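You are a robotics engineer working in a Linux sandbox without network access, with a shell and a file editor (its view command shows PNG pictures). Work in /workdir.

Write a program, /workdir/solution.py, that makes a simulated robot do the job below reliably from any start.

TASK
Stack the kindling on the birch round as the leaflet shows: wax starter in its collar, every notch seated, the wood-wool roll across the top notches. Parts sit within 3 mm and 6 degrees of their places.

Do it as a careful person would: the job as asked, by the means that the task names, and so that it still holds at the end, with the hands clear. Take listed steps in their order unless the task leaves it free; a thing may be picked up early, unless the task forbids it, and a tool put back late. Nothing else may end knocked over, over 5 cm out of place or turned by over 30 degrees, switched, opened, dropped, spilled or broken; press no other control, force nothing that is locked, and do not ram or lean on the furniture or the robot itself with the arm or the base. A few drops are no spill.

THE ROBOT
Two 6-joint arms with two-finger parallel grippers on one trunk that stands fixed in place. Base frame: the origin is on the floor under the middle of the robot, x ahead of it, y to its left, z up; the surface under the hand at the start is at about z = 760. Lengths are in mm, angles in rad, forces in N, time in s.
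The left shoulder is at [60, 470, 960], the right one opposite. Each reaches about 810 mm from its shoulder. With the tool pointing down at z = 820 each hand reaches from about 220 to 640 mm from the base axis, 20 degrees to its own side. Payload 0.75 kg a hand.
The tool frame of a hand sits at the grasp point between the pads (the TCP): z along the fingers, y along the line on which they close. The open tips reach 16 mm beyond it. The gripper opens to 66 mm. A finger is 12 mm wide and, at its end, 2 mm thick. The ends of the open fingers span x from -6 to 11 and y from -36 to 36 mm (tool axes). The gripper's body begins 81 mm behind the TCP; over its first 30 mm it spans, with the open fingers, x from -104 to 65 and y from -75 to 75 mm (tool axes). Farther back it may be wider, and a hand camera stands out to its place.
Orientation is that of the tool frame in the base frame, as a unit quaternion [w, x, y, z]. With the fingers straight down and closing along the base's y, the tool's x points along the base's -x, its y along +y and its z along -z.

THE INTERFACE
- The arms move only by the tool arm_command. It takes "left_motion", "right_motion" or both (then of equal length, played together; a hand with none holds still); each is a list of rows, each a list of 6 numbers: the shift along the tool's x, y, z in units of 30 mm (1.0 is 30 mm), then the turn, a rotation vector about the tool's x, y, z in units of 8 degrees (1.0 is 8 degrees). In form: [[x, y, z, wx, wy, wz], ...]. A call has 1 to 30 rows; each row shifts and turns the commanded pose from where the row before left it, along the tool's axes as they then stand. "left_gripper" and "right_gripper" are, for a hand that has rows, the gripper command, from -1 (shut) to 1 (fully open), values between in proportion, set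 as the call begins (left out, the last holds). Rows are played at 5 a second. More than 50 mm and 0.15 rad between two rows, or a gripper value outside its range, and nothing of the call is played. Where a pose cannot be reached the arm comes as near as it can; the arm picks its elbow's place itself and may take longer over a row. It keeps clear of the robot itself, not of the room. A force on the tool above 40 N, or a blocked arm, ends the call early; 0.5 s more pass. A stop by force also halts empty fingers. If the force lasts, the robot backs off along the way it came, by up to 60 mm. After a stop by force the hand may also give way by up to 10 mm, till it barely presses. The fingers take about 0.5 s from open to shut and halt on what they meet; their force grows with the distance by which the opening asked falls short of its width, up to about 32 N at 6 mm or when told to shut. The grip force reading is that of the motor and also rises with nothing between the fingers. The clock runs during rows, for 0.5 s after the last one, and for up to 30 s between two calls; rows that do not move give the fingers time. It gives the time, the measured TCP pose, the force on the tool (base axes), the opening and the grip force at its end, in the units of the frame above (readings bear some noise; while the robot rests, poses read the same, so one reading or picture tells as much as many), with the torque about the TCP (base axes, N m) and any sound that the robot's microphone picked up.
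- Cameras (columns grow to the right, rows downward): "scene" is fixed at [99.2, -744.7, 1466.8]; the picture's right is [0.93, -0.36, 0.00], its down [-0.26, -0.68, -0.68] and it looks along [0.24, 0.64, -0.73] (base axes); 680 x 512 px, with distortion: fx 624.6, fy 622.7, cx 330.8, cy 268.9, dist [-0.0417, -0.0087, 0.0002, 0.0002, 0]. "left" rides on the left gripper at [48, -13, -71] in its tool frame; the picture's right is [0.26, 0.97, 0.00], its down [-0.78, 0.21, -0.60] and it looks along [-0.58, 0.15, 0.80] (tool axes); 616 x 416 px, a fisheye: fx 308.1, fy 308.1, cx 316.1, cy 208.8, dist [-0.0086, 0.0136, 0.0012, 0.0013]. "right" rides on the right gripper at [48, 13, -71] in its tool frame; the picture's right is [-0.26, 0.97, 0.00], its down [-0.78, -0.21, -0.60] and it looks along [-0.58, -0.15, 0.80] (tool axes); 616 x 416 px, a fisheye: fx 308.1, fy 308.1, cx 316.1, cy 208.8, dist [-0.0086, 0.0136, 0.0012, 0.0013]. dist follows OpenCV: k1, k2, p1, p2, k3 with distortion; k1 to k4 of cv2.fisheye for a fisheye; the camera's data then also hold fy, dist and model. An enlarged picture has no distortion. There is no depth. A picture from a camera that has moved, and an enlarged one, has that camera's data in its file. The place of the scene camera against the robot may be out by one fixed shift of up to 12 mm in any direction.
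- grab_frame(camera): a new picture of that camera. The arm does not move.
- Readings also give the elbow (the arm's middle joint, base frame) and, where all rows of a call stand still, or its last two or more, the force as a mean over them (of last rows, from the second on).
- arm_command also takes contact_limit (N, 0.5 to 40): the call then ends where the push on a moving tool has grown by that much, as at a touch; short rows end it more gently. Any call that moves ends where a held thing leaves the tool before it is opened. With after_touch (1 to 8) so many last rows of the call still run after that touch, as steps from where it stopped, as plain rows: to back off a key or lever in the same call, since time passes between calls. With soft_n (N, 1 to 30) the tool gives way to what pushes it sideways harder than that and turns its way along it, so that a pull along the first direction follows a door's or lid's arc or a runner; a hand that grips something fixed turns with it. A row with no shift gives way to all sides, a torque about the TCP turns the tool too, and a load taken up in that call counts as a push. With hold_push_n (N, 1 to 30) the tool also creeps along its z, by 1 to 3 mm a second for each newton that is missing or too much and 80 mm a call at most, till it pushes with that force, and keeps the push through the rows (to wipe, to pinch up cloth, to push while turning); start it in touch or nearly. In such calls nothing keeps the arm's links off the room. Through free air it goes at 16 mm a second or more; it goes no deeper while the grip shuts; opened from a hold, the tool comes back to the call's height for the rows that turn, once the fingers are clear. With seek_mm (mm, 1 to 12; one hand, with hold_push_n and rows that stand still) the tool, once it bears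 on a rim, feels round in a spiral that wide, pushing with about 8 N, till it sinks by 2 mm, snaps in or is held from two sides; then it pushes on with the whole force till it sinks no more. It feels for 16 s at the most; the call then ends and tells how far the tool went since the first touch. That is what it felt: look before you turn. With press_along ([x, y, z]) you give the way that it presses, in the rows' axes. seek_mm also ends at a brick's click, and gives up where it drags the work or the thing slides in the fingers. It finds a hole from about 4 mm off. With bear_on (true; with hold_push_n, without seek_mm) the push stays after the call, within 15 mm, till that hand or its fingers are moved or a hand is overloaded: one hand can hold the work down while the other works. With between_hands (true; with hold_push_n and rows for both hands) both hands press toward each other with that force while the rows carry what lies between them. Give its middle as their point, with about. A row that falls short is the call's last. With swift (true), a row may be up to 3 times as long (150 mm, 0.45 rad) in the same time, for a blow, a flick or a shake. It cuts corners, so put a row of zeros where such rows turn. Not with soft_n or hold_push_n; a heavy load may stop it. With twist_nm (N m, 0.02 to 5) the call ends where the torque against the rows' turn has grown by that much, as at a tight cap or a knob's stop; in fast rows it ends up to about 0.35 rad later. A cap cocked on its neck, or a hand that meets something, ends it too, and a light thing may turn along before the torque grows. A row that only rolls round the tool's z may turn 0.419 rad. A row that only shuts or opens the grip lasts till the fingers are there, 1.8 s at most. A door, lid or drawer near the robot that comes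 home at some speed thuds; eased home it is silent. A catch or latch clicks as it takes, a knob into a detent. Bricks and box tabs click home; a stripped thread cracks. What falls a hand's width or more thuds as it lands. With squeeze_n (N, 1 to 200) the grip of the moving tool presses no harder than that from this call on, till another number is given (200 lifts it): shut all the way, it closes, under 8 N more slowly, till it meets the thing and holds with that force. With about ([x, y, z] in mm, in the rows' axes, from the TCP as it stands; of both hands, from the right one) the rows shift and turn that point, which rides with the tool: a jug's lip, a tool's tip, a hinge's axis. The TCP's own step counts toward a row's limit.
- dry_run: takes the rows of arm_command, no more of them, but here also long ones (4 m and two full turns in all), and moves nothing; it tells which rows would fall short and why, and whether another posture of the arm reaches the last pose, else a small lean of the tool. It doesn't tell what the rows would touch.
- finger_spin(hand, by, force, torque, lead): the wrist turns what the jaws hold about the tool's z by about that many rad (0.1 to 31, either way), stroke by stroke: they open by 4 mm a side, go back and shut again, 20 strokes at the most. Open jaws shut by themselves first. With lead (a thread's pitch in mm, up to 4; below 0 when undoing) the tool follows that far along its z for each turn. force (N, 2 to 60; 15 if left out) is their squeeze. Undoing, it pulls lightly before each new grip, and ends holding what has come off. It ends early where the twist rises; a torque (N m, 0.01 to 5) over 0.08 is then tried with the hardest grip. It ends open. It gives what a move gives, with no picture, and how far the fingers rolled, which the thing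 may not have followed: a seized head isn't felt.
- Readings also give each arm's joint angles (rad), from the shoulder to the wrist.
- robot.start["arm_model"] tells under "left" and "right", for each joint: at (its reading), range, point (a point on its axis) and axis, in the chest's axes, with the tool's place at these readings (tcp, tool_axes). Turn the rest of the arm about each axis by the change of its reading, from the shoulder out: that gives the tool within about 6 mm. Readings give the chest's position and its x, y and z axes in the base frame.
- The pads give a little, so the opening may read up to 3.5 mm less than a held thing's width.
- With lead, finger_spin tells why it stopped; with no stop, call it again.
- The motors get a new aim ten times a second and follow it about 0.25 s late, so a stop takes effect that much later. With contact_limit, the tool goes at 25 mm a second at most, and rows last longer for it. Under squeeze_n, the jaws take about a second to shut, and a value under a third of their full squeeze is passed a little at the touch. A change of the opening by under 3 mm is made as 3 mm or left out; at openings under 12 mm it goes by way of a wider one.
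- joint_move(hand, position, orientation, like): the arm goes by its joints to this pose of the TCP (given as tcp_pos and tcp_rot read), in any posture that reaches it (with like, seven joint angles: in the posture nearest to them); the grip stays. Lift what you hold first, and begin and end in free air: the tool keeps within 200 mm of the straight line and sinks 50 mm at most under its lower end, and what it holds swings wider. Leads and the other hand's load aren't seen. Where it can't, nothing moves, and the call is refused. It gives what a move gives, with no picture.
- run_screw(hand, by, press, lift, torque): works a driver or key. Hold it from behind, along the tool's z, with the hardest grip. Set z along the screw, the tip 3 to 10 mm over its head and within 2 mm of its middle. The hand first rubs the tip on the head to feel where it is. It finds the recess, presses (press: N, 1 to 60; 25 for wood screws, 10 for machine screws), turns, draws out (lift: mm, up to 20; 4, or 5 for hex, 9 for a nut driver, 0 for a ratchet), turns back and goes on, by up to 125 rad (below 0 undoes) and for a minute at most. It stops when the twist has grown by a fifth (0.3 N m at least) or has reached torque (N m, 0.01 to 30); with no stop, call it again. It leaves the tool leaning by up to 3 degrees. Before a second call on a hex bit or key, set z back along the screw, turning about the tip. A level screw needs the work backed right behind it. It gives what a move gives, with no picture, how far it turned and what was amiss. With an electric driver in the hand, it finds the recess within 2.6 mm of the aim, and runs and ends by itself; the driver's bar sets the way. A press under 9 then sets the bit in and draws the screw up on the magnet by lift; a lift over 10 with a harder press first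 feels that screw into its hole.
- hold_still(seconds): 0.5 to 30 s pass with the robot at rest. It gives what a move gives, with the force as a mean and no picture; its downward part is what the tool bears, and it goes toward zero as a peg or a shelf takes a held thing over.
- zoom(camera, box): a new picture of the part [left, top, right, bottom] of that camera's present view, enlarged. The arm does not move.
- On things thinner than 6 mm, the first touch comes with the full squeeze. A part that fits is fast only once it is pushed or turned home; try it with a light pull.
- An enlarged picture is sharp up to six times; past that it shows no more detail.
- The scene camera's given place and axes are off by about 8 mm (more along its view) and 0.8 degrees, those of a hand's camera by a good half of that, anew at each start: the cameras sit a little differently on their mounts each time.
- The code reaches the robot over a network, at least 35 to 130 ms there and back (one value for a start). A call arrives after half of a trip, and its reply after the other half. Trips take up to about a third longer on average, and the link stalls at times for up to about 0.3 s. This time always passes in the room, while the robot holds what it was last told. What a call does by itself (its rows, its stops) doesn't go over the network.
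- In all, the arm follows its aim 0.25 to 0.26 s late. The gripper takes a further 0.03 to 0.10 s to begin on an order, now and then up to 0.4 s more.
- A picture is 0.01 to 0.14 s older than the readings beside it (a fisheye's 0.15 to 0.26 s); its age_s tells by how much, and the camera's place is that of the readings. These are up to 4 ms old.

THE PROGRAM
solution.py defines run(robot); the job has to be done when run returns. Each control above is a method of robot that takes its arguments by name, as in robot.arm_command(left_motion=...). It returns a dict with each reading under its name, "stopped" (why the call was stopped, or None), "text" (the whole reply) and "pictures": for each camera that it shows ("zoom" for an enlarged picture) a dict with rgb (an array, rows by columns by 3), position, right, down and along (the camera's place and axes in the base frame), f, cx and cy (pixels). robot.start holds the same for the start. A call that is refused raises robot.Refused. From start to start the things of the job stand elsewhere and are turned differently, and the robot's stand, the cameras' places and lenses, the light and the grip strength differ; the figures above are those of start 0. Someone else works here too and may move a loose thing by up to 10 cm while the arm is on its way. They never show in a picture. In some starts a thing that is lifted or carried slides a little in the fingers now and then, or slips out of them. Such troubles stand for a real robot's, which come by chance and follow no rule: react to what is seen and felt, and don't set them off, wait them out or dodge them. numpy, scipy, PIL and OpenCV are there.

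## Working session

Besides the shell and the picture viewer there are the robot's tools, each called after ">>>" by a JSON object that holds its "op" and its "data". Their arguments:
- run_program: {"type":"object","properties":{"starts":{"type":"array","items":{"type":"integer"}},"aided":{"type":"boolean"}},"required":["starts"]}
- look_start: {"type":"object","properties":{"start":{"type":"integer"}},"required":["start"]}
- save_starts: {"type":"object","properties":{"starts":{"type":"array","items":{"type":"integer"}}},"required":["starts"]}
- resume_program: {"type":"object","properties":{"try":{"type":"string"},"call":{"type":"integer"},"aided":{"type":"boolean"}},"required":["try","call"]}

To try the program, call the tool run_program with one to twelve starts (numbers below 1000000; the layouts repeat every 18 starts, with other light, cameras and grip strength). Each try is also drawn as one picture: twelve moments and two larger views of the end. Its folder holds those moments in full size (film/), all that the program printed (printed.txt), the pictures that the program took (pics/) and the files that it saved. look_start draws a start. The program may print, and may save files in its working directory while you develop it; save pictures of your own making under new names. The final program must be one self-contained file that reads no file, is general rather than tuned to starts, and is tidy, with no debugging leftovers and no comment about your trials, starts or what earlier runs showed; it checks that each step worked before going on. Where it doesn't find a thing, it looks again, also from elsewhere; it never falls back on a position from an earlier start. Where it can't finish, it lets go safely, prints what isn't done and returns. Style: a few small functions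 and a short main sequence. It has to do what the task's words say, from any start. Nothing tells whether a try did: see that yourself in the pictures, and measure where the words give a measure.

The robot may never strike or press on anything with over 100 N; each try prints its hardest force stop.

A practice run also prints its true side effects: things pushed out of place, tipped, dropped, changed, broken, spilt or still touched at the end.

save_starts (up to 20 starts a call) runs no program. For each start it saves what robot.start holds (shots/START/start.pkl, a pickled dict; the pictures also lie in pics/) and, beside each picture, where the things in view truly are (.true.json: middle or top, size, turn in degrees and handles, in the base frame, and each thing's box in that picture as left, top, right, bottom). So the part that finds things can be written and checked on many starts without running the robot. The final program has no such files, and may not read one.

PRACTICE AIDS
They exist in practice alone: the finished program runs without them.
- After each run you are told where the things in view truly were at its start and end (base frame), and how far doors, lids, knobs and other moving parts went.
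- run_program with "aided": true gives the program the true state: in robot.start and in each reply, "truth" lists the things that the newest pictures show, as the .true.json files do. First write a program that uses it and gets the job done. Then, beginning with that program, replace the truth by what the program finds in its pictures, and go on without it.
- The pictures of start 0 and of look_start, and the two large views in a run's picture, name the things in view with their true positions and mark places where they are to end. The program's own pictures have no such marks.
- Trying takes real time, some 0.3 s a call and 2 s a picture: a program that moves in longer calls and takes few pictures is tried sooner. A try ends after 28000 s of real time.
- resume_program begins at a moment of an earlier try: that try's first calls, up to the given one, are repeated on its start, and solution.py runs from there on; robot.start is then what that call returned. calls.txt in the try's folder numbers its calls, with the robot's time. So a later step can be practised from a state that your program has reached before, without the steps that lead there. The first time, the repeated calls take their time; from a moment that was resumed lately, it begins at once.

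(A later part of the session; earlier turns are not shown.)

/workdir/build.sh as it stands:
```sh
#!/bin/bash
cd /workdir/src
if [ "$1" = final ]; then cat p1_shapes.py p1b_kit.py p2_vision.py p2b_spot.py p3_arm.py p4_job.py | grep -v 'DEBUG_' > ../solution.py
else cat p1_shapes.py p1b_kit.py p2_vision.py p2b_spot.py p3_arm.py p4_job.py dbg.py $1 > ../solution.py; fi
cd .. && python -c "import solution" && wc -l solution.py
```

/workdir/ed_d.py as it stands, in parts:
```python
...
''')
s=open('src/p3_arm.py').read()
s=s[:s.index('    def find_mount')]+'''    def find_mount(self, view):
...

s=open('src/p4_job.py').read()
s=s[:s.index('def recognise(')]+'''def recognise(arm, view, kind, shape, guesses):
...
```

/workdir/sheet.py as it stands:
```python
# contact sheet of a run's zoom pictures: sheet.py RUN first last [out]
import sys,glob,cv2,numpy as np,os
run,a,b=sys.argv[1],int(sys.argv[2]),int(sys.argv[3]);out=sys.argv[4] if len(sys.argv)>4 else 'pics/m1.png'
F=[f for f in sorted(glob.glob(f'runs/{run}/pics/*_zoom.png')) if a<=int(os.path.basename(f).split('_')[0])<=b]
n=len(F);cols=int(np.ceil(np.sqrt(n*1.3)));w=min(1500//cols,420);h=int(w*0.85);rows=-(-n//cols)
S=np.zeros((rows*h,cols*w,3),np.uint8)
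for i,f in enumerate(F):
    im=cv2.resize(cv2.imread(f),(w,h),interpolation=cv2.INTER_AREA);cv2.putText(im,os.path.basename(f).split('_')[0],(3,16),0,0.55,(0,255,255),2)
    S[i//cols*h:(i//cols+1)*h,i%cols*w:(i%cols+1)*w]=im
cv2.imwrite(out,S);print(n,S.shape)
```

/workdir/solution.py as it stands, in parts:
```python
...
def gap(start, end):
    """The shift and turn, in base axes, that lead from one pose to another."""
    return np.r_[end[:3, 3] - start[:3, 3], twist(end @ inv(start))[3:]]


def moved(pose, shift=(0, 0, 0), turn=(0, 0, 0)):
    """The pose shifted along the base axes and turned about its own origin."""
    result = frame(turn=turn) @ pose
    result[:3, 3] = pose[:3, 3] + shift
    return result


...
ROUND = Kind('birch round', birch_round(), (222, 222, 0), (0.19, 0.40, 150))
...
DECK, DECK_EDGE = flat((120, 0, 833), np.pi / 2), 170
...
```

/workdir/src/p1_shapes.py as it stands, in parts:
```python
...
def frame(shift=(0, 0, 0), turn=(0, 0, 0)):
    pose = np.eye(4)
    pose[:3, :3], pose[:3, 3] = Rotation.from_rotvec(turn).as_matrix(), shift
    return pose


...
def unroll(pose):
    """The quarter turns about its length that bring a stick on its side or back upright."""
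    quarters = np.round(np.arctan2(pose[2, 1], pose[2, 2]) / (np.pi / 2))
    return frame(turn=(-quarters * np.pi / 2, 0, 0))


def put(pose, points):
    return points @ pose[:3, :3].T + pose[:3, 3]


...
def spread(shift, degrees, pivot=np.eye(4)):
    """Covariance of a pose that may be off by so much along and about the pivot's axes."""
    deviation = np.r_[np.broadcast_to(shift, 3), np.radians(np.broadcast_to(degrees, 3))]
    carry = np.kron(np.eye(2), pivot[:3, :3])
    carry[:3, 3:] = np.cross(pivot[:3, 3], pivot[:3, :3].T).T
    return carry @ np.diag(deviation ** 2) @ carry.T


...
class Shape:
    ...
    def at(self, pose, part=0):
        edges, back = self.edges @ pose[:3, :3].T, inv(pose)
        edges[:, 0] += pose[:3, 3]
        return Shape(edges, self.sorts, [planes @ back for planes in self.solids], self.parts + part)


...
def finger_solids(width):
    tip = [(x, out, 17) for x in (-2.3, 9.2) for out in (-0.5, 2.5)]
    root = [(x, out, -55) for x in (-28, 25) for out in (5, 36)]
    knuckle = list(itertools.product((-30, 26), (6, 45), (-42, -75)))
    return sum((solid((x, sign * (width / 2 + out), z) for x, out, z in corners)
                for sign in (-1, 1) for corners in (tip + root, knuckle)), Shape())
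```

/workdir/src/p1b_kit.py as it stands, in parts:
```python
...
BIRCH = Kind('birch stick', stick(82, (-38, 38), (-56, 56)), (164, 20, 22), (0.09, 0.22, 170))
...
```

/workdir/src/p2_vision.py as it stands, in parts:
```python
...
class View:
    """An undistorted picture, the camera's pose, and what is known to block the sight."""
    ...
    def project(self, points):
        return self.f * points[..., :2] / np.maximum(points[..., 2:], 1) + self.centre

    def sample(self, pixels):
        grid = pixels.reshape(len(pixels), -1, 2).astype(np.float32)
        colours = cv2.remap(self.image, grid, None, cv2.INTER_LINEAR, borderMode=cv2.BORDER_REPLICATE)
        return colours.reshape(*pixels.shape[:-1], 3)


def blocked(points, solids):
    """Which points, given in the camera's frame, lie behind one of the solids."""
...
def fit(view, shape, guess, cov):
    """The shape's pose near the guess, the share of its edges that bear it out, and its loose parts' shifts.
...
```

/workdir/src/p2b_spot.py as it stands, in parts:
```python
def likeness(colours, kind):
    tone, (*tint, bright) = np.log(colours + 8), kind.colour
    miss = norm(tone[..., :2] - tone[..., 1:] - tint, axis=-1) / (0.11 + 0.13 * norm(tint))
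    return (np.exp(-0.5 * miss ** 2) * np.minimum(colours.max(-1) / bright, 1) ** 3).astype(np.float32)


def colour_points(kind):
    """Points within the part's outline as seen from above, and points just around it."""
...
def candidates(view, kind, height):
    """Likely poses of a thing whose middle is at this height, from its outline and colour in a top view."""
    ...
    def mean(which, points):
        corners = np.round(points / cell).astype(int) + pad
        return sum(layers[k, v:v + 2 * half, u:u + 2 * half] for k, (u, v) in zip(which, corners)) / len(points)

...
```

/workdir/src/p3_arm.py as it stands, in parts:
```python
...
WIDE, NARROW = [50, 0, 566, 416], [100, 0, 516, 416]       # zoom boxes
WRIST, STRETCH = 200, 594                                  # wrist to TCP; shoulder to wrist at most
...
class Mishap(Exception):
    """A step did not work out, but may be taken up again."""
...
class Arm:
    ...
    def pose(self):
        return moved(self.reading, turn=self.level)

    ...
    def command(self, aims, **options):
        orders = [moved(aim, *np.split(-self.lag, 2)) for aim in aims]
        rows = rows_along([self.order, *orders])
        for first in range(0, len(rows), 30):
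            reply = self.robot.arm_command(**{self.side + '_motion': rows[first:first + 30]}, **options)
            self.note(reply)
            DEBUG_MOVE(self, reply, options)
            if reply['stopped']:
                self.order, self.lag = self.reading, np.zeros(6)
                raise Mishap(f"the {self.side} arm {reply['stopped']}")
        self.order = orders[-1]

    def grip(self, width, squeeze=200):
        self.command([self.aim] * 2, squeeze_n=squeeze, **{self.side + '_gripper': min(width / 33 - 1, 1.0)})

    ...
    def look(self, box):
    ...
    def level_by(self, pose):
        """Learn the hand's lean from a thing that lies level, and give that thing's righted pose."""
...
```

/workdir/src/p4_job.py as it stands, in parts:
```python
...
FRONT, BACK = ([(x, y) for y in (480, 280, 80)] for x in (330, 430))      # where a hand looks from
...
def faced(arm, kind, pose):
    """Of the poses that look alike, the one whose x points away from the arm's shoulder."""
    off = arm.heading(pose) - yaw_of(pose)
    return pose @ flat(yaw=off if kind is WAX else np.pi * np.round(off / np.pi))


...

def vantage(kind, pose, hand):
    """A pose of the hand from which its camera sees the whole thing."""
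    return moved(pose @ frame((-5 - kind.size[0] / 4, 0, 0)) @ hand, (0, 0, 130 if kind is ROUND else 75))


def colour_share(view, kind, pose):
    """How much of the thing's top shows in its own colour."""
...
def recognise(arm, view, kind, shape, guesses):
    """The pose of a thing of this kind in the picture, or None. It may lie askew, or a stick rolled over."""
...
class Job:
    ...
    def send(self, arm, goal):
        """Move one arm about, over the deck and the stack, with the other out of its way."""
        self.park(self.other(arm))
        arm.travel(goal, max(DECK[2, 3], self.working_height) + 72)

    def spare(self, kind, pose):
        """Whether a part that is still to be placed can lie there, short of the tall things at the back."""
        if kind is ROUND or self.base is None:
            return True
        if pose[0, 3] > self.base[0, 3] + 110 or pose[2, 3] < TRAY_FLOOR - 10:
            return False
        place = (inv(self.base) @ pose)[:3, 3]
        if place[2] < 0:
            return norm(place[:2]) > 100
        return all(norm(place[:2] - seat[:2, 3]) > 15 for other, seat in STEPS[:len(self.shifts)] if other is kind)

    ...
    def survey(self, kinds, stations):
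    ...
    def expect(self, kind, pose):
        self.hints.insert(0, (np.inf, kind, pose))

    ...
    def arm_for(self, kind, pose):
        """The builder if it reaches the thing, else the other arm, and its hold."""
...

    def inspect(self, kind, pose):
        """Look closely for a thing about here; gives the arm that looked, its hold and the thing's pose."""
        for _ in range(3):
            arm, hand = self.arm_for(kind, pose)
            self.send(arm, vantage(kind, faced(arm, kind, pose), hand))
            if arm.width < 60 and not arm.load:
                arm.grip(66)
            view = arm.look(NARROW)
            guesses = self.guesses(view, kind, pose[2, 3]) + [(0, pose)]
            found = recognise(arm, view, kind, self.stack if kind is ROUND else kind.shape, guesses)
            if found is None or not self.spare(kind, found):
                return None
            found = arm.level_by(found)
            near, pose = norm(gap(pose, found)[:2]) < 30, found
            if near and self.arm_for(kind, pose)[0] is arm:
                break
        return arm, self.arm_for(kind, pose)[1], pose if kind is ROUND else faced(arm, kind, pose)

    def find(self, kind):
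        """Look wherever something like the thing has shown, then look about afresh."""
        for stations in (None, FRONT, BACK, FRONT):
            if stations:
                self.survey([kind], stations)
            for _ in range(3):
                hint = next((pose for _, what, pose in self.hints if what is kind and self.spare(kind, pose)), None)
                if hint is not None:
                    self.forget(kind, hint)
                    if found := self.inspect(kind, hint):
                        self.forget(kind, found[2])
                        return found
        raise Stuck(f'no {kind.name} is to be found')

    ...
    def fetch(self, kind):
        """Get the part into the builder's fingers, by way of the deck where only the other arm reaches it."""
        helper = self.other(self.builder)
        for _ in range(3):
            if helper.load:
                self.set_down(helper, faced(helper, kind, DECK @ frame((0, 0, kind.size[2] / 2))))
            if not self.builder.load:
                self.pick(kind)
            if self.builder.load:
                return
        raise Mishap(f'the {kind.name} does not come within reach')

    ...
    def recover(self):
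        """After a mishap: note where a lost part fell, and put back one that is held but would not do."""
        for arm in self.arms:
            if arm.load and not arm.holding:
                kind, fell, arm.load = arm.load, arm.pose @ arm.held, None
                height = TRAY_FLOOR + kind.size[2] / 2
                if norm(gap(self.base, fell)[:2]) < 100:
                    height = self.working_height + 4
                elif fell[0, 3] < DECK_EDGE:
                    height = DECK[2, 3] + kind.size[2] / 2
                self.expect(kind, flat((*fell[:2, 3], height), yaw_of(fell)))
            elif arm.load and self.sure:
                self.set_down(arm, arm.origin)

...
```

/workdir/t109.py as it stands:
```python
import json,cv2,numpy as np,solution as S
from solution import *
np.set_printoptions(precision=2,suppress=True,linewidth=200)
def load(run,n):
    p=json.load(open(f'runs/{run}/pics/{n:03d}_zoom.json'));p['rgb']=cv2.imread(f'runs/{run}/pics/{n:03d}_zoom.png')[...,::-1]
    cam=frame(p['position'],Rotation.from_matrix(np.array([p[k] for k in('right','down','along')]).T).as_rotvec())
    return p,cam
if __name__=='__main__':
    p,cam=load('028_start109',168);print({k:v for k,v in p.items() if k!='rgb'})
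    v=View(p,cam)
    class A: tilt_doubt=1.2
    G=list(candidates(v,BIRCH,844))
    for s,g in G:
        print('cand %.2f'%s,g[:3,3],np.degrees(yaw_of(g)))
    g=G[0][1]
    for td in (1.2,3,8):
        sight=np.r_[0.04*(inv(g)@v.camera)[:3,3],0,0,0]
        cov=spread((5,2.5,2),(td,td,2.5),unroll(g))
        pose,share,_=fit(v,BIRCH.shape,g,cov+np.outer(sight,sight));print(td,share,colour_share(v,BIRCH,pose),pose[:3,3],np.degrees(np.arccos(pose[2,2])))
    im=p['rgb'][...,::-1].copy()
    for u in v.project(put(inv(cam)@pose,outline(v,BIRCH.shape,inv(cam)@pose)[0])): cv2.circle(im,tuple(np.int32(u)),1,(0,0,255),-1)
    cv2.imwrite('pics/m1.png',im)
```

View /workdir/pics/m1.png

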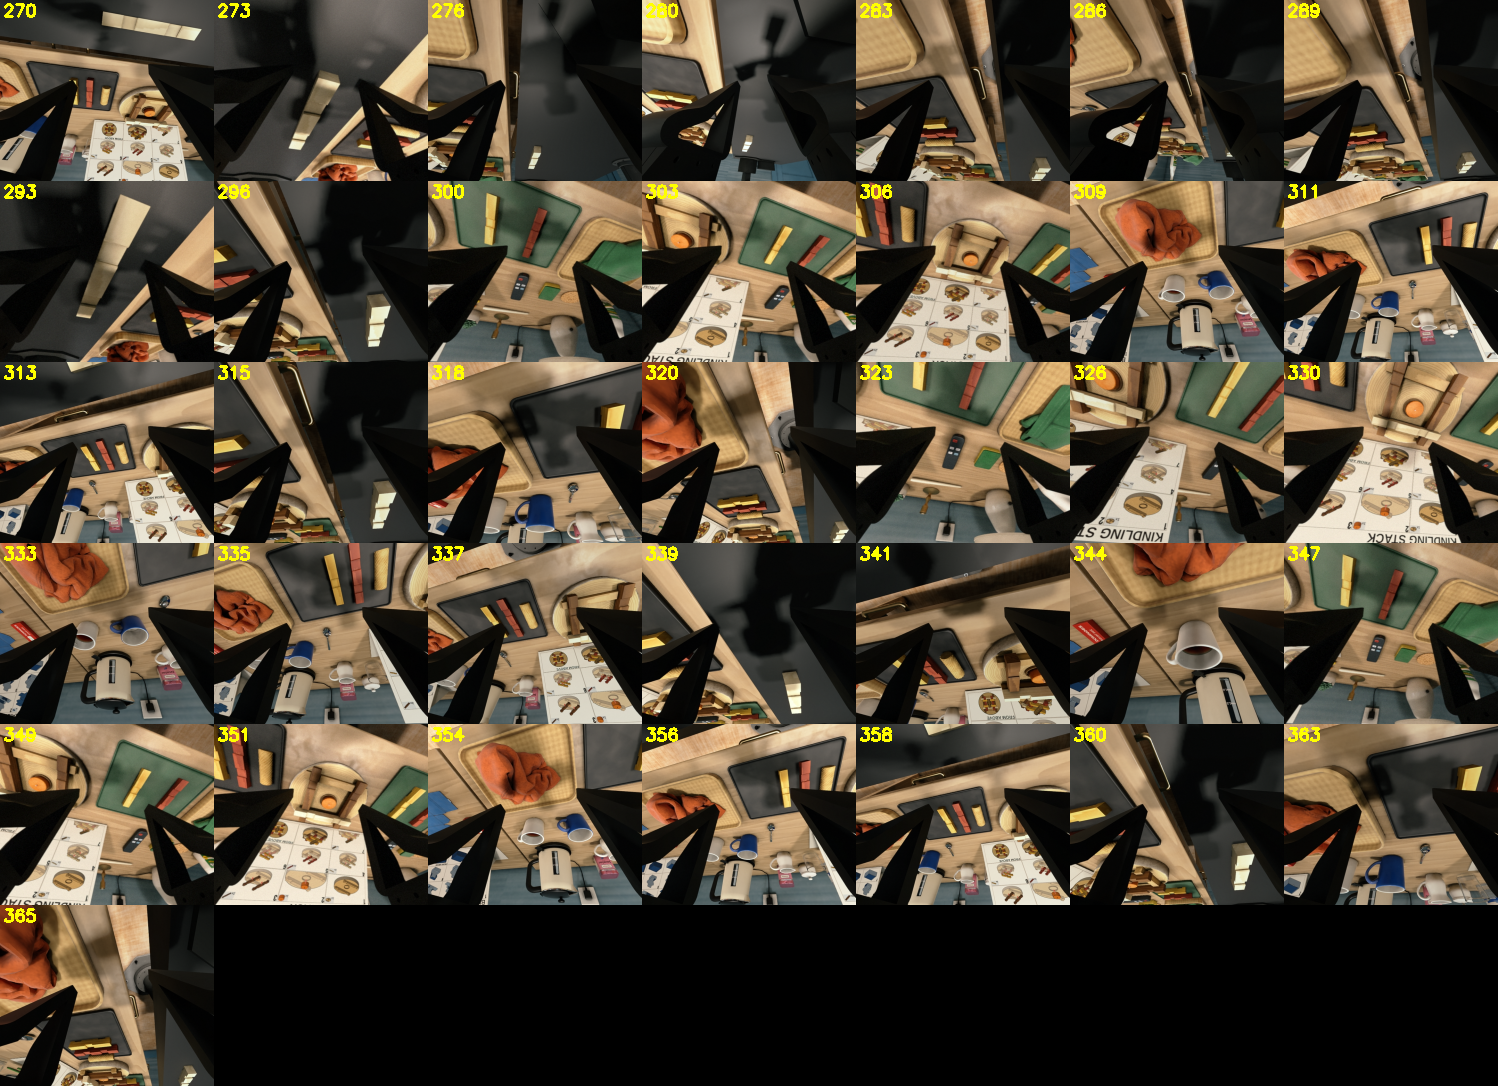

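```bash
cd /workdir && ls -d runs/*/log.pkl | cut -d/ -f2 | tr '\n' ' '; cat > margins.py <<'E'
import sys,glob,pickle,re,numpy as np,collections
NM={'wax':'wax','oak':'oak','birch stick':'birch stick','cherry':'cherry','pine':'pine','wood-wool':'roll','birch round':'birch round'}
R=collections.defaultdict(list)
for d in sorted(sum([glob.glob(f'runs/{a}*') for a in sys.argv[1:]],[])):
    try: L=pickle.load(open(d+'/log.pkl','rb'))
    except Exception: continue
    P=collections.defaultdict(list)
    for n in open(d+'/notes.txt'):
        m=re.match(r't\d+ c\d+ p(\d+) recognise (.*) (\d) (\S+) (\S+) \[(\S+) (\S+) (\S+) yaw (\S+) tilt (\S+)\]',n)
        if m: P[int(m[1]),m[2]].append([float(x) for x in m.groups()[2:]])
    for (p,k),V in P.items():
        e=L[p]
        if not e['truth']: continue
        key=[v for kk,v in NM.items() if k.startswith(kk)][0];T=[t['centre'] for t in e['truth'] if key in t['name'] and t.get('centre')]
        V=np.array(V);r=V[:,1]+0.3*np.minimum(V[:,2],.5)-0.05*(V[:,0]+(V[:,7]>45));r[V[:,2]<=.1]=0
        dist=np.min([np.hypot(*(V[:,3:5]-t[:2]).T) for t in T],0) if T else np.full(len(V),999)
        R[k].append((r[dist<16].max() if (dist<16).any() else np.nan,r[dist>45].max() if (dist>45).any() else np.nan,e['read'][0,3]<170,d[5:],p))
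for k,V in R.items():
    for deck in (0,1):
        W=[v for v in V if v[2]==deck];t=np.array([v[0] for v in W]);f=np.array([v[1] for v in W])
        if len(W): print(k,'deck' if deck else 'tray',len(W),'true low',np.sort(t[~np.isnan(t)])[:6].round(2),'median %.2f'%np.nanmedian(t),'false high',np.sort(f[~np.isnan(f)])[::-1][:5].round(2))
E
python margins.py 01 02 2>&1 | cut -c1-200
python - <<'E'
import json,numpy as np,sys
sys.path.insert(0,'/workdir')
for n in (168,213,216,218,220,224,227,230,232,250,265,267,270,273,276,280,283,286,289,293,296,309,311,313,315):
    p=json.load(open(f'/workdir/runs/028_start109/pics/{n:03d}_zoom.json'));print(n,p['position'],np.round(p['along'],2),'tilt %.1f'%np.degrees(np.arccos(-p['along'][2])))
E
```

```text
005_start0 005_start13 006_start0 006_start4 007_start0 007_start13 008_start0 008_start4 009_start0 009_start4 010_start0 010_start13 011_start0 011_start1 011_start13 011_start3 013_start0 013_start11 013_start2 013_start4 013_start5 013_start6 014_start0 014_start10 014_start11 014_start14 014_start15 014_start7 016_start0 016_start10 016_start26 016_start27 016_start30 016_start34 017_start0 018_start10 018_start26 018_start27 018_start30 018_start34 018_start35 019_start21 019_start29 020_start19 020_start20 020_start23 020_start32 021_start0 022_start20 023_start19 024_start19 025_start19 029_start109 birch round tray 221 true low [0.   0.   0.   0.   0.34 0.36] median 0.95 false high [0.61 0.59 0.57 0.57 0.57]
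wax starter tray 19 true low [1.03 1.06 1.07 1.07 1.08 1.09] median 1.11 false high []
oak stick tray 117 true low [0.78 0.9  0.93 0.96 0.97 1.01] median 1.09 false high [0.85 0.85 0.83 0.81 0.8 ]
oak stick deck 18 true low [0.95 1.1  1.11 1.11 1.12 1.12] median 1.13 false high [0.6]
birch stick tray 45 true low [0.85 0.93 0.93 0.93 0.98 0.98] median 1.07 false high [0.79 0.69 0.62 0.5  0.33]
birch stick deck 15 true low [0.82 1.01 1.04 1.07 1.1  1.1 ] median 1.13 false high []
cherry stick tray 199 true low [0.46 0.65 0.75 0.77 0.81 0.81] median 1.08 false high [0.68 0.67 0.67 0.66 0.65]
cherry stick deck 13 true low [0.93 0.98 1.09 1.1  1.11 1.11] median 1.12 false high [0.61]
pine stick tray 73 true low [0.8  0.98 0.99 1.   1.01 1.01] median 1.08 false high [0.74 0.73]
pine stick deck 12 true low [1.01 1.05 1.07 1.09 1.14 1.14] median 1.14 false high []
wood-wool roll tray 20 true low [1.06 1.07 1.08 1.09 1.09 1.1 ] median 1.11 false high [0.94 0.52]
wood-wool roll deck 2 true low [1.13 1.14] median 1.13 false high []
168 [105.8, 89.8, 996.0] [ 0.18 -0.54 -0.82] tilt 34.5
213 [279.2, -469.0, 1063.8] [ 0.56 -0.16 -0.81] tilt 35.5
216 [281.0, -270.7, 1067.6] [ 0.56 -0.17 -0.81] tilt 35.9
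218 [281.6, -68.8, 1066.8] [ 0.56 -0.17 -0.81] tilt 36.1
220 [236.3, -504.9, 927.6] [-0.22 -0.56 -0.8 ] tilt 37.0
224 [214.7, 558.1, 926.3] [ 0.61  0.12 -0.78] tilt 38.5
227 [202.2, -505.6, 934.7] [ 0.15  0.57 -0.81] tilt 36.2
230 [190.8, -409.6, 980.4] [ 0.07 -0.49 -0.87] tilt 29.7
232 [221.9, -538.6, 963.2] [-0.16  0.64 -0.75] tilt 41.7
250 [139.7, -191.1, 940.4] [-0.12  0.56 -0.82] tilt 35.0
265 [279.2, -427.9, 1074.6] [ 0.58  0.07 -0.81] tilt 36.0
267 [200.0, -247.2, 1075.3] [ 0.59  0.07 -0.81] tilt 36.3
270 [120.8, -63.2, 1074.7] [ 0.59  0.06 -0.8 ] tilt 36.4
273 [104.5, 120.4, 931.6] [ 0.18 -0.54 -0.82] tilt 34.8
276 [159.2, -411.6, 979.6] [-0.09  0.56 -0.82] tilt 34.8
280 [141.0, -364.4, 928.2] [-0.03  0.59 -0.8 ] tilt 36.5
283 [189.1, -371.3, 924.3] [ 0.2   0.56 -0.8 ] tilt 36.8
286 [182.5, -361.5, 913.2] [ 0.19  0.57 -0.8 ] tilt 37.3
289 [198.9, -396.3, 915.0] [ 0.13  0.61 -0.78] tilt 38.8
293 [109.6, 71.2, 932.0] [ 0.18 -0.54 -0.82] tilt 34.8
296 [158.0, -201.5, 926.3] [ 0.11  0.56 -0.82] tilt 34.9
309 [319.6, -390.3, 1091.1] [ 0.55 -0.17 -0.82] tilt 35.3
311 [242.4, -210.2, 1077.6] [ 0.55 -0.18 -0.81] tilt 35.6
313 [163.4, -27.8, 1062.0] [ 0.56 -0.18 -0.81] tilt 36.1
315 [168.2, -220.7, 927.8] [ 0.11  0.56 -0.82] tilt 35.0
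```

```bash
cd /workdir && grep -h "MOVE" runs/0[12]*/notes.txt | grep -v "MOVE stopped" | cut -c1-330 | head -12; grep -h "MOVE" runs/0*/notes.txt | grep -vc "MOVE stopped"; python - <<'E'
import pickle,numpy as np
np.set_printoptions(precision=3,suppress=True,linewidth=200)
s=pickle.load(open('/workdir/shots/0/start.pkl','rb'))
for side in ('left','right'):
    m=s['arm_model'][side]
    for k in m: print(side,k,m[k])
print(s['text'][:1200])
E
cat src/probe3.py | head -40
```

```text
t420 c254 p72 MOVE None  [121 -1 852 yaw -90 tilt 177.9]
t109 c62 p17 MOVE None ["right hand out of reach, approached as far as the arm can: row 3 (row 3: the arm would meet the robot's body; short by 3.0 mm and 0.0 rad)"] [115 11 852 yaw -86 tilt 177.2]
t60 c30 p8 MOVE INJECTED drop [] [416 119 886 yaw 136 tilt 177.0]
t166 c101 p25 MOVE INJECTED drop [] [167 20 896 yaw 100 tilt 176.2]
t343 c214 p51 MOVE INJECTED drop [] [232 29 898 yaw 120 tilt 177.1]
t359 c225 p55 MOVE None ["left hand out of reach, approached as far as the arm can: row 1 (row 1: the arm would meet the robot's body; short by 14.0 mm and 0.087 rad)"] [190 113 854 yaw 86 tilt 171.5]
t360 c226 p55 MOVE None ["left hand out of reach, approached as far as the arm can: row 1 (row 1: the arm would meet the robot's body; short by 25.0 mm and 0.0 rad)"] [190 113 854 yaw 86 tilt 171.5]
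t91 c51 p15 MOVE None ["right hand out of reach, approached as far as the arm can: row 3 (row 3: the arm would meet the robot's body; short by 3.0 mm and 0.0 rad)"] [120 1 852 yaw -90 tilt 173.5]
t183 c112 p29 MOVE INJECTED drop [] [354 -241 896 yaw -173 tilt 173.1]
t292 c185 p46 MOVE INJECTED drop [] [361 -102 897 yaw -180 tilt 171.5]
t313 c200 p49 MOVE INJECTED drop [] [370 -148 896 yaw 174 tilt 175.1]
t441 c278 p72 MOVE INJECTED drop [] [370 -138 895 yaw 177 tilt 169.0]
32
left at [1.08298, 0.45239, 0.0, 0.98489, 0.00122, 1.72055, 1.07739]
left range [[-3.05433, 3.05433], [-1.81514, 1.22173], [0.0, 0.0], [0.03491, 3.10669], [-3.05433, 3.05433], [-1.8326, 2.19911], [-3.05433, 3.05433]]
left point [[60.0, 470.0, -48.1], [60.0, 470.0, 0.0], [60.0, 470.0, 0.0], [146.6, 306.9, 243.8], [239.5, 131.8, 270.4], [285.9, 44.2, 283.7], [285.0, 45.7, 179.0]]
left axis [[0.0, 0.0, -1.0], [0.8833, 0.4687, 0.0], [0.0, 0.0, 0.0], [0.8833, 0.4687, 0.0], [-0.4646, 0.8755, -0.1331], [0.8834, 0.4686, -0.0012], [0.0087, -0.0139, 0.9999]]
left slides [False, False, False, False, False, False, False]
left tcp [284.3, 47.0, 84.0]
left tool_axes [[-1.0, 0.0048, 0.008], [0.0049, 0.9999, 0.0138], [-0.0079, 0.0139, -0.9999]]
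right at [0.67649, -0.00733, 0.0, 1.45979, -0.00035, 1.70187, 0.6737]
right range [[-3.05433, 3.05433], [-1.81514, 1.22173], [0.0, 0.0], [0.03491, 3.10669], [-3.05433, 3.05433], [-1.8326, 2.19911], [-3.05433, 3.05433]]
right point [[60.0, -470.0, -48.0], [60.0, -470.0, 0.0], [60.0, -470.0, 0.0], [104.7, -434.1, 300.4], [259.6, -309.8, 324.0], [337.0, -247.6, 335.8], [336.0, -248.5, 231.1]]
right axis [[0.0, 0.0, 1.0], [-0.626, 0.7798, 0.0], [0.0, 0.0, 0.0], [-0.626, 0.7798, 0.0], [0.7744, 0.6216, 0.118], [-0.626, 0.7799, -0.0004], [-0.0097, -0.0083, -0.9999]]
right slides [False, False, False, False, False, False, False]
right tcp [335.2, -249.3, 136.1]
right tool_axes [[-1.0, -0.0018, 0.0089], [-0.0019, 1.0, -0.0083], [-0.0089, -0.0083, -0.9999]]
time: 0.0
left_tcp_pos: [284.3, 47.2, 1044.0]
left_tcp_rot: [-0.004, 0.003, 1.0, 0.007]
left_wrist_force: [0.0, 0.3, 0.4]
left_wrist_torque: [0.02, 0.01, -0.04]
left_grip_width: 66.0
left_grip_force: 0.1
left_joint angles: [1.082, 0.452, 0.0, 0.984, 0.002, 1.721, 1.077]
left_elbow: [146.3, 307.2, 1204.2]
right_tcp_pos: [335.4, -248.9, 1095.9]
right_tcp_rot: [-0.004, -0.001, 1.0, -0.004]
right_wrist_force: [-0.3, -0.2, 1.3]
right_wrist_torque: [-0.04, -0.04, 0.03]
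right_grip_width: 66.0
right_grip_force: 0.0
right_joint angles: [0.677, -0.007, 0.0, 1.459, 0.0, 1.702, 0.674]
right_elbow: [105.2, -434.1, 1260.1]
chest position: [0.1, -0.0, 959.9]
chest axes: [[1.0, 0.0004, 0.0], [-0.0004, 1.0, 0.0], [0.0, 0.0, 1.0]]

import pickle,time
np.set_printoptions(precision=1,suppress=True,linewidth=200,floatmode='fixed')
MOVES=[]
def DEBUG_FIT(*a):pass
def DEBUG_MOVE(arm,r): MOVES.append(dict(side=arm.side,read=arm.reading,F=r[arm.side+'_wrist_force'],t=r['time'],q=arm.joints,tag=TAG[0]))
def DEBUG_LOOK(arm,p): pass
TAG=['']
def run(robot):
    T=robot.start['truth'];rd=np.array([t for t in T if 'round' in t['name']][0]['centre'])
    arms=[Arm(robot,s) for s in ('left','right')];t0=time.time()
    a=arms[int(rd[1]<0)];o=arms[int(rd[1]>=0)];rng=np.random.default_rng(0)
    o.travel(flat((330,o.shoulder[1],1000))@DOWN,1000)
    g=flat((rd[0],rd[1],880))@DOWN
    a.travel(g,900);a.command([g]);J=a.jacobian();out=[]
    at=lambda dq:moved(g,*np.split(J@(np.array(dq)*1e-3),2))
    def go(tag,qs):
        TAG[0]=tag;a.command([at(q) for q in qs]);act=np.linalg.solve(J,gap(g,a.reading))*1e3
        out.append((tag,np.array(qs[-1],float),act,np.delete(a.joints,2)*1e3,gap(at(qs[-1]),a.reading),MOVES[-1]['t']))
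    K=np.array([0,0,0,0,0,25.])
    for j in range(5):
        q=np.zeros(6);q[j]=-30;go(f'A{j}',[q]);q2=q.copy();q[j]=0;go(f'A{j}',[q2*.5,q2*.2,q2*.1,q+K,q])
        for i in range(12): q[j]+=1;go(f'A{j}',[q+K,q.copy()])
    j=5;K=np.array([0,0,0,0,0,0.]);q=np.zeros(6);q[j]=-30;go('A5',[q]);q[j]=0;go('A5',[q])
    for i in range(12): q[j]+=1;go('A5',[q-[0,0,0,0,0,15],q.copy()])
    band=np.array([5,14,9,5,5,5.]);K=np.array([0,0,0,0,0,-25.])
    for name in ('C1',):
        for i in range(12):
            c=rng.normal(size=6)*3;d=band*np.array([1,-1,1,1,1,1])*2.6
            go(name,[c+d]*2+[c+d*.6,c+d*.3,c+d*.15+K,c+d*.05,c+K,c])
    pickle.dump((out,J),open('log.pkl','wb'));print(time.time()-t0)
```

```bash
cd /workdir && cat > t109b.py <<'E'
from t109 import *
import pickle,sys
from multiprocessing import Pool
def tone(view,kind,pose,points):
    seen=put(inv(view.camera)@pose@unroll(pose),np.c_[points,np.full(len(points),0.4*kind.size[2])]);px=view.project(seen)
    shows=(px>0).all(1)&(px<view.size).all(1)&~blocked(seen,view.hidden.at(inv(view.camera)).solids)
    return shows,likeness(view.sample(px[:,None])[:,0],kind)
st=pickle.load(open('shots/0/start.pkl','rb'))
def told(side):
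    p=st['pictures'][side];c=frame(p['position'],Rotation.from_matrix(np.array([p[k] for k in('right','down','along')]).T).as_rotvec())
    return inv(frame(st[side+'_tcp_pos'],Rotation.from_quat(np.roll(st[side+'_tcp_rot'],-1)).as_rotvec()))@c
def job(a):
    n,side,h=a;p,cam=load('028_start109',n);hand=cam@inv(told(side));v=View(p,cam,finger_solids(66).at(hand));out=[];kind=BIRCH
    for askew,(s,g),roll in itertools.product((0,1),list(candidates(v,kind,h)),np.pi/2*np.arange(4)):
        g=g@frame(turn=(roll,0,0));sight=np.r_[(0.04+0.06*askew)*(inv(g)@v.camera)[:3,3],0,0,0]
        cov=spread((5,2.5,2),(1.2+7*askew,1.2+5*askew,2.5+askew),unroll(g));pose,share,_=fit(v,kind.shape,g,cov+np.outer(sight,sight));c=colour_share(v,kind,pose)
        sh,l=tone(v,kind,pose,colour_points(kind)[1])
        if c>0.1: out.append((share+0.3*min(c,.5)-0.05*(askew+(roll>0)),share,c,s,np.mean((sh*l)[8:]),1-sh[8:].mean(),*pose[:3,3],np.degrees(np.arccos(pose[2,2]))))
    return n,np.array(max(out)) if out else None
if __name__=='__main__':
    A=[(168,'left',844),(195,'left',776),(200,'right',776),(202,'right',776),(220,'right',776),(224,'left',776),(227,'right',776),(230,'right',776),(232,'right',776),(250,'right',776),(253,'left',776),(256,'left',776),(276,'right',776),(283,'right',776),(289,'right',776),(296,'right',776),(315,'right',776),(318,'right',776),(320,'right',776),(339,'right',776),(341,'right',776),(360,'right',776),(365,'right',776)]
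    print('n rating share colour candscore ends unseen xyz tilt')
    for n,o in Pool(4).imap(job,A): print(n,o)
E
nproc; OMP_NUM_THREADS=1 python t109b.py
```

```text
2
n rating share colour candscore ends unseen xyz tilt
168 [  1.     0.9    0.65   1.08   0.02   0.   120.31   0.7  840.83   3.34]
195 [  0.7    0.69   0.37   0.68   0.17   0.5  223.68 369.81 819.9  172.93]
200 [   0.77    0.78    0.31    0.79    0.1     0.88  201.12 -310.15  840.98   87.11]
202 [   0.54    0.49    0.54    0.64    0.      0.5   513.54 -333.43  782.33  159.88]
220 [   0.65    0.55    0.75    0.87    0.74    0.    209.68 -590.55  768.7    88.9 ]
224 [  0.54   0.53   0.34   0.65   0.16   0.5  220.97 498.07 814.77  99.84]
227 [   0.84    0.86    0.24    0.69    0.04    0.5   195.18 -488.04  823.35  170.03]
230 [   0.85    0.7     0.68    0.95    0.69    0.    182.78 -504.52  764.58    0.35]
232 [   0.7     0.62    0.43    0.79    0.07    0.5   184.71 -521.71  751.3     8.3 ]
250 [   0.54    0.44    0.67    0.77    0.      1.    227.51 -134.93  797.92   90.92]
253 [  1.04   0.89   0.79   0.82   0.03   0.   453.82 122.79 813.06   2.77]
256 [  0.67   0.63   0.15   0.62   0.01   0.5  346.7  567.98 771.21   0.75]
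276 [   0.79    0.86    0.11    0.67    0.      0.    199.36 -310.12  769.07  172.31]
283 [   0.57    0.48    0.31    0.71    0.31    0.    280.9  -333.23  780.71    1.24]
289 [   0.74    0.62    0.39    0.71    0.19    0.5   191.1  -332.49  786.04    0.79]
296 [   0.47    0.37    0.71    0.65    0.36    0.5   220.72 -163.94  784.73   92.51]
315 [   0.6     0.53    0.41    0.69    0.38    0.5   206.4  -225.66  835.89    2.3 ]
318 [   0.69    0.6     0.46    0.71    0.35    0.    417.62 -313.04  771.84   90.3 ]
320 [   0.61    0.65    0.21    0.66    0.07    0.    182.05 -206.63  750.17  173.83]
339 [   0.58    0.48    0.54    0.69    0.      1.    222.54 -263.78  780.69   89.59]
341 [  0.65   0.6    0.36   0.73   0.43   0.   389.15  -6.51 783.73  20.19]
360 [  0.45   0.3    0.78   0.77   0.71   0.   225.02 -98.24 770.79   2.21]
365 [   0.51    0.41    0.76    0.78    0.42    0.    232.26 -353.04  803.77    1.65]
```

```bash
cd /workdir && for r in 028_start108 028_start111; do awk '{printf "%s", ($4=="zoom"?"Z":".")} END {print ""}' runs/$r/calls.txt; done; python sheet.py 028_start108 125 215 pics/m1.png; python sheet.py 028_start111 215 320 pics/m2.png
```

```text
...Z.Z.Z..Z.Z.Z.Z.Z..Z.....Z..Z..Z..Z..Z..Z.....Z.......Z..Z.....Z..Z....Z..Z..Z..Z.....Z..Z.......Z..Z..Z..Z..Z.Z..Z.....Z..Z..Z..Z...Z..Z.....Z.......Z..Z.....Z..Z.......Z..Z...Z..Z.....Z.......Z..Z.....Z..Z...Z..Z..Z..Z.....Z..Z.Z..Z...Z..Z.....Z.......Z..Z.....Z..Z..Z..Z..Z..Z.....Z..Z.......Z..Z..Z..Z.....Z..Z.Z..Z.Z..Z...Z..Z.
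...Z.Z.Z..Z.Z.Z..Z.Z.Z..Z.....Z..Z.Z..Z..Z..Z.....Z..Z...Z..Z..Z..Z.....Z.......Z..Z.....Z..Z...Z..Z...Z..Z.....Z.......Z..Z.....Z..Z....Z..Z...Z..Z..Z.Z..Z.....Z..Z..Z..Z...Z..Z.....Z.......Z..Z.....Z..Z...Z..Z..Z..Z.......Z.Z..Z.....Z..Z.Z..Z...Z..Z.....Z.......Z..Z.....Z..Z..Z..Z..Z..Z.....Z..Z...Z..Z...Z..Z.....Z.......Z..Z.....Z..Z.Z..Z..Z..Z..Z..Z.
20 (848, 1500, 3)
24 (848, 1500, 3)
```

View /workdir/pics/m1.png

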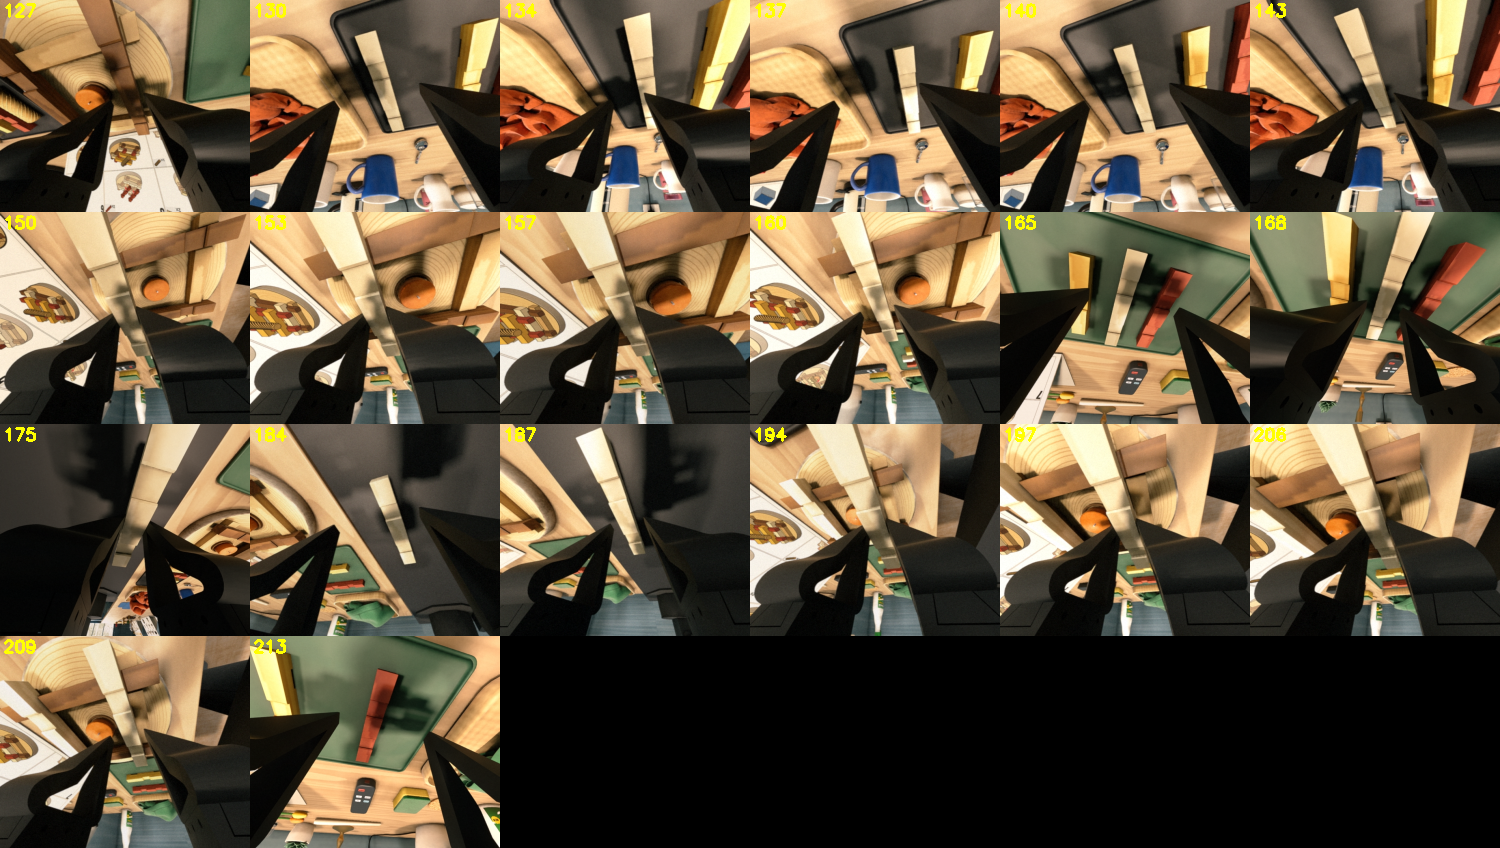

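View /workdir/pics/m2.png

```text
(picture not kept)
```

```bash
cd /workdir && sed -n 86,101p src/p3_arm.py && grep -n "DECK" src/p*.py | cut -c1-160 && python - <<'E'
def sub(p,a,b):
    s=open(p).read();assert s.count(a)==1,(p,a,s.count(a));open(p,'w').write(s.replace(a,b))
sub('src/p3_arm.py','''            if reply['stopped']:
                self.order, self.lag = self.reading, np.zeros(6)
                raise Mishap(f"the {self.side} arm {reply['stopped']}")
''','''            miss = norm(gap(aims[-1], self.reading) * np.repeat([1, WRIST], 3))
            if reply['stopped'] or ('out of reach' in reply['text'] and miss > 20):
                self.order, self.lag = self.reading, np.zeros(6)
                raise Mishap(f"the {self.side} arm {reply['stopped'] or 'falls short'}")
''')
J='src/p4_job.py'
sub(J,'''def vantage(kind, pose, hand):
    """A pose of the hand from which its camera sees the whole thing."""
    return moved(pose @ frame((-5 - kind.size[0] / 4, 0, 0)) @ hand, (0, 0, 130 if kind is ROUND else 75))
''','''def vantage(kind, pose, hand, back):
    """A pose of the hand from which its camera sees the whole thing."""
    return moved(pose @ frame((-back - kind.size[0] / 4, 0, 0)) @ hand, (0, 0, 130 if kind is ROUND else 75))


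def on_deck(kind):
    return DECK @ frame((0, 0, kind.size[2] / 2))
''')
sub(J,'''        """Whether a part that is still to be placed can lie there, short of the tall things at the back."""
        if kind is ROUND or self.base is None:
            return True
''','''        """Whether a part that is still to be placed can lie there, short of the tall things at the back."""
        if pose[0, 3] < DECK_EDGE + 65 and pose[2, 3] < DECK[2, 3]:
            return False
        if kind is ROUND or self.base is None:
            return True
''')
sub(J,"seat[:2, 3]) > 15 for other","seat[:2, 3]) > 25 for other")
sub(J,'''    def inspect(self, kind, pose):
        """Look closely for a thing about here; gives the arm that looked, its hold and the thing's pose."""
        for _ in range(3):
            arm, hand = self.arm_for(kind, pose)
            self.send(arm, vantage(kind, faced(arm, kind, pose), hand))
            if arm.width < 60 and not arm.load:
                arm.grip(66)
            view = arm.look(NARROW)
            guesses = self.guesses(view, kind, pose[2, 3]) + [(0, pose)]
            found = recognise(arm, view, kind, self.stack if kind is ROUND else kind.shape, guesses)
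            if found is None or not self.spare(kind, found):
                return None
            found = arm.level_by(found)
''','''    def spot(self, arm, kind, hand, pose):
        """The pose of such a thing about here, or None where a second look from farther back fails too."""
        for back in (5, 30):
            self.send(arm, vantage(kind, faced(arm, kind, pose), hand, back))
            if arm.width < 60 and not arm.load:
                arm.grip(66)
            view = arm.look(NARROW)
            guesses = self.guesses(view, kind, pose[2, 3]) + [(0, pose)]
            found = recognise(arm, view, kind, self.stack if kind is ROUND else kind.shape, guesses)
            if found is not None and self.spare(kind, found):
                return arm.level_by(found)
        return None

    def inspect(self, kind, pose):
        """Look closely for a thing about here; gives the arm that looked, its hold and the thing's pose."""
        for _ in range(3):
            arm, hand = self.arm_for(kind, pose)
            found = self.spot(arm, kind, hand, pose)
            if found is None:
                return None
''')
sub(J,'''        """Look wherever something like the thing has shown, then look about afresh."""
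        for stations in (None, FRONT, BACK, FRONT):
            if stations:
                self.survey([kind], stations)
            for _ in range(3):
''','''        """Look wherever something like the thing has shown, then look about afresh, on the deck too."""
        for stations in (None, FRONT, BACK, FRONT):
            if stations:
                self.survey([kind], stations)
                if kind is not ROUND:
                    self.expect(kind, on_deck(kind))
            for _ in range(4):
''')
sub(J,"faced(helper, kind, DECK @ frame((0, 0, kind.size[2] / 2))))","faced(helper, kind, on_deck(kind)))")
sub(J,"height = DECK[2, 3] + kind.size[2] / 2","height = on_deck(kind)[2, 3]")
E
./build.sh final && diff final_v2.py solution.py | grep -c '^[<>]'; awk 'length>120' solution.py; ls src
```

```text
        return moved(pose, -max(self.overreach(pose), 0) * unit((pose[:3, 3] - self.shoulder) * (1, 1, 0)))

    def command(self, aims, **options):
        orders = [moved(aim, *np.split(-self.lag, 2)) for aim in aims]
        rows = rows_along([self.order, *orders])
        for first in range(0, len(rows), 30):
            reply = self.robot.arm_command(**{self.side + '_motion': rows[first:first + 30]}, **options)
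            self.note(reply)
            DEBUG_MOVE(self, reply, options)
            if reply['stopped']:
                self.order, self.lag = self.reading, np.zeros(6)
                raise Mishap(f"the {self.side} arm {reply['stopped']}")
        self.order = orders[-1]

    def grip(self, width, squeeze=200):
        self.command([self.aim] * 2, squeeze_n=squeeze, **{self.side + '_gripper': min(width / 33 - 1, 1.0)})
src/p1b_kit.py:36:DECK, DECK_EDGE = flat((120, 0, 833), np.pi / 2), 170
src/p4_job.py:123:        arm.travel(goal, max(DECK[2, 3], self.working_height) + 72)
src/p4_job.py:251:                self.set_down(helper, faced(helper, kind, DECK @ frame((0, 0, kind.size[2] / 2))))
src/p4_job.py:340:                elif fell[0, 3] < DECK_EDGE:
src/p4_job.py:341:                    height = DECK[2, 3] + kind.size[2] / 2
977 solution.py
48
dbg.py
inject_a.py
inject_b.py
inject_c.py
inject_d.py
p1_shapes.py
p1b_kit.py
p2_vision.py
p2b_spot.py
p3_arm.py
p4_job.py
probe1.py
probe2.py
probe3.py
probe_desc.py
probe_lift.py
probe_roll.py
```

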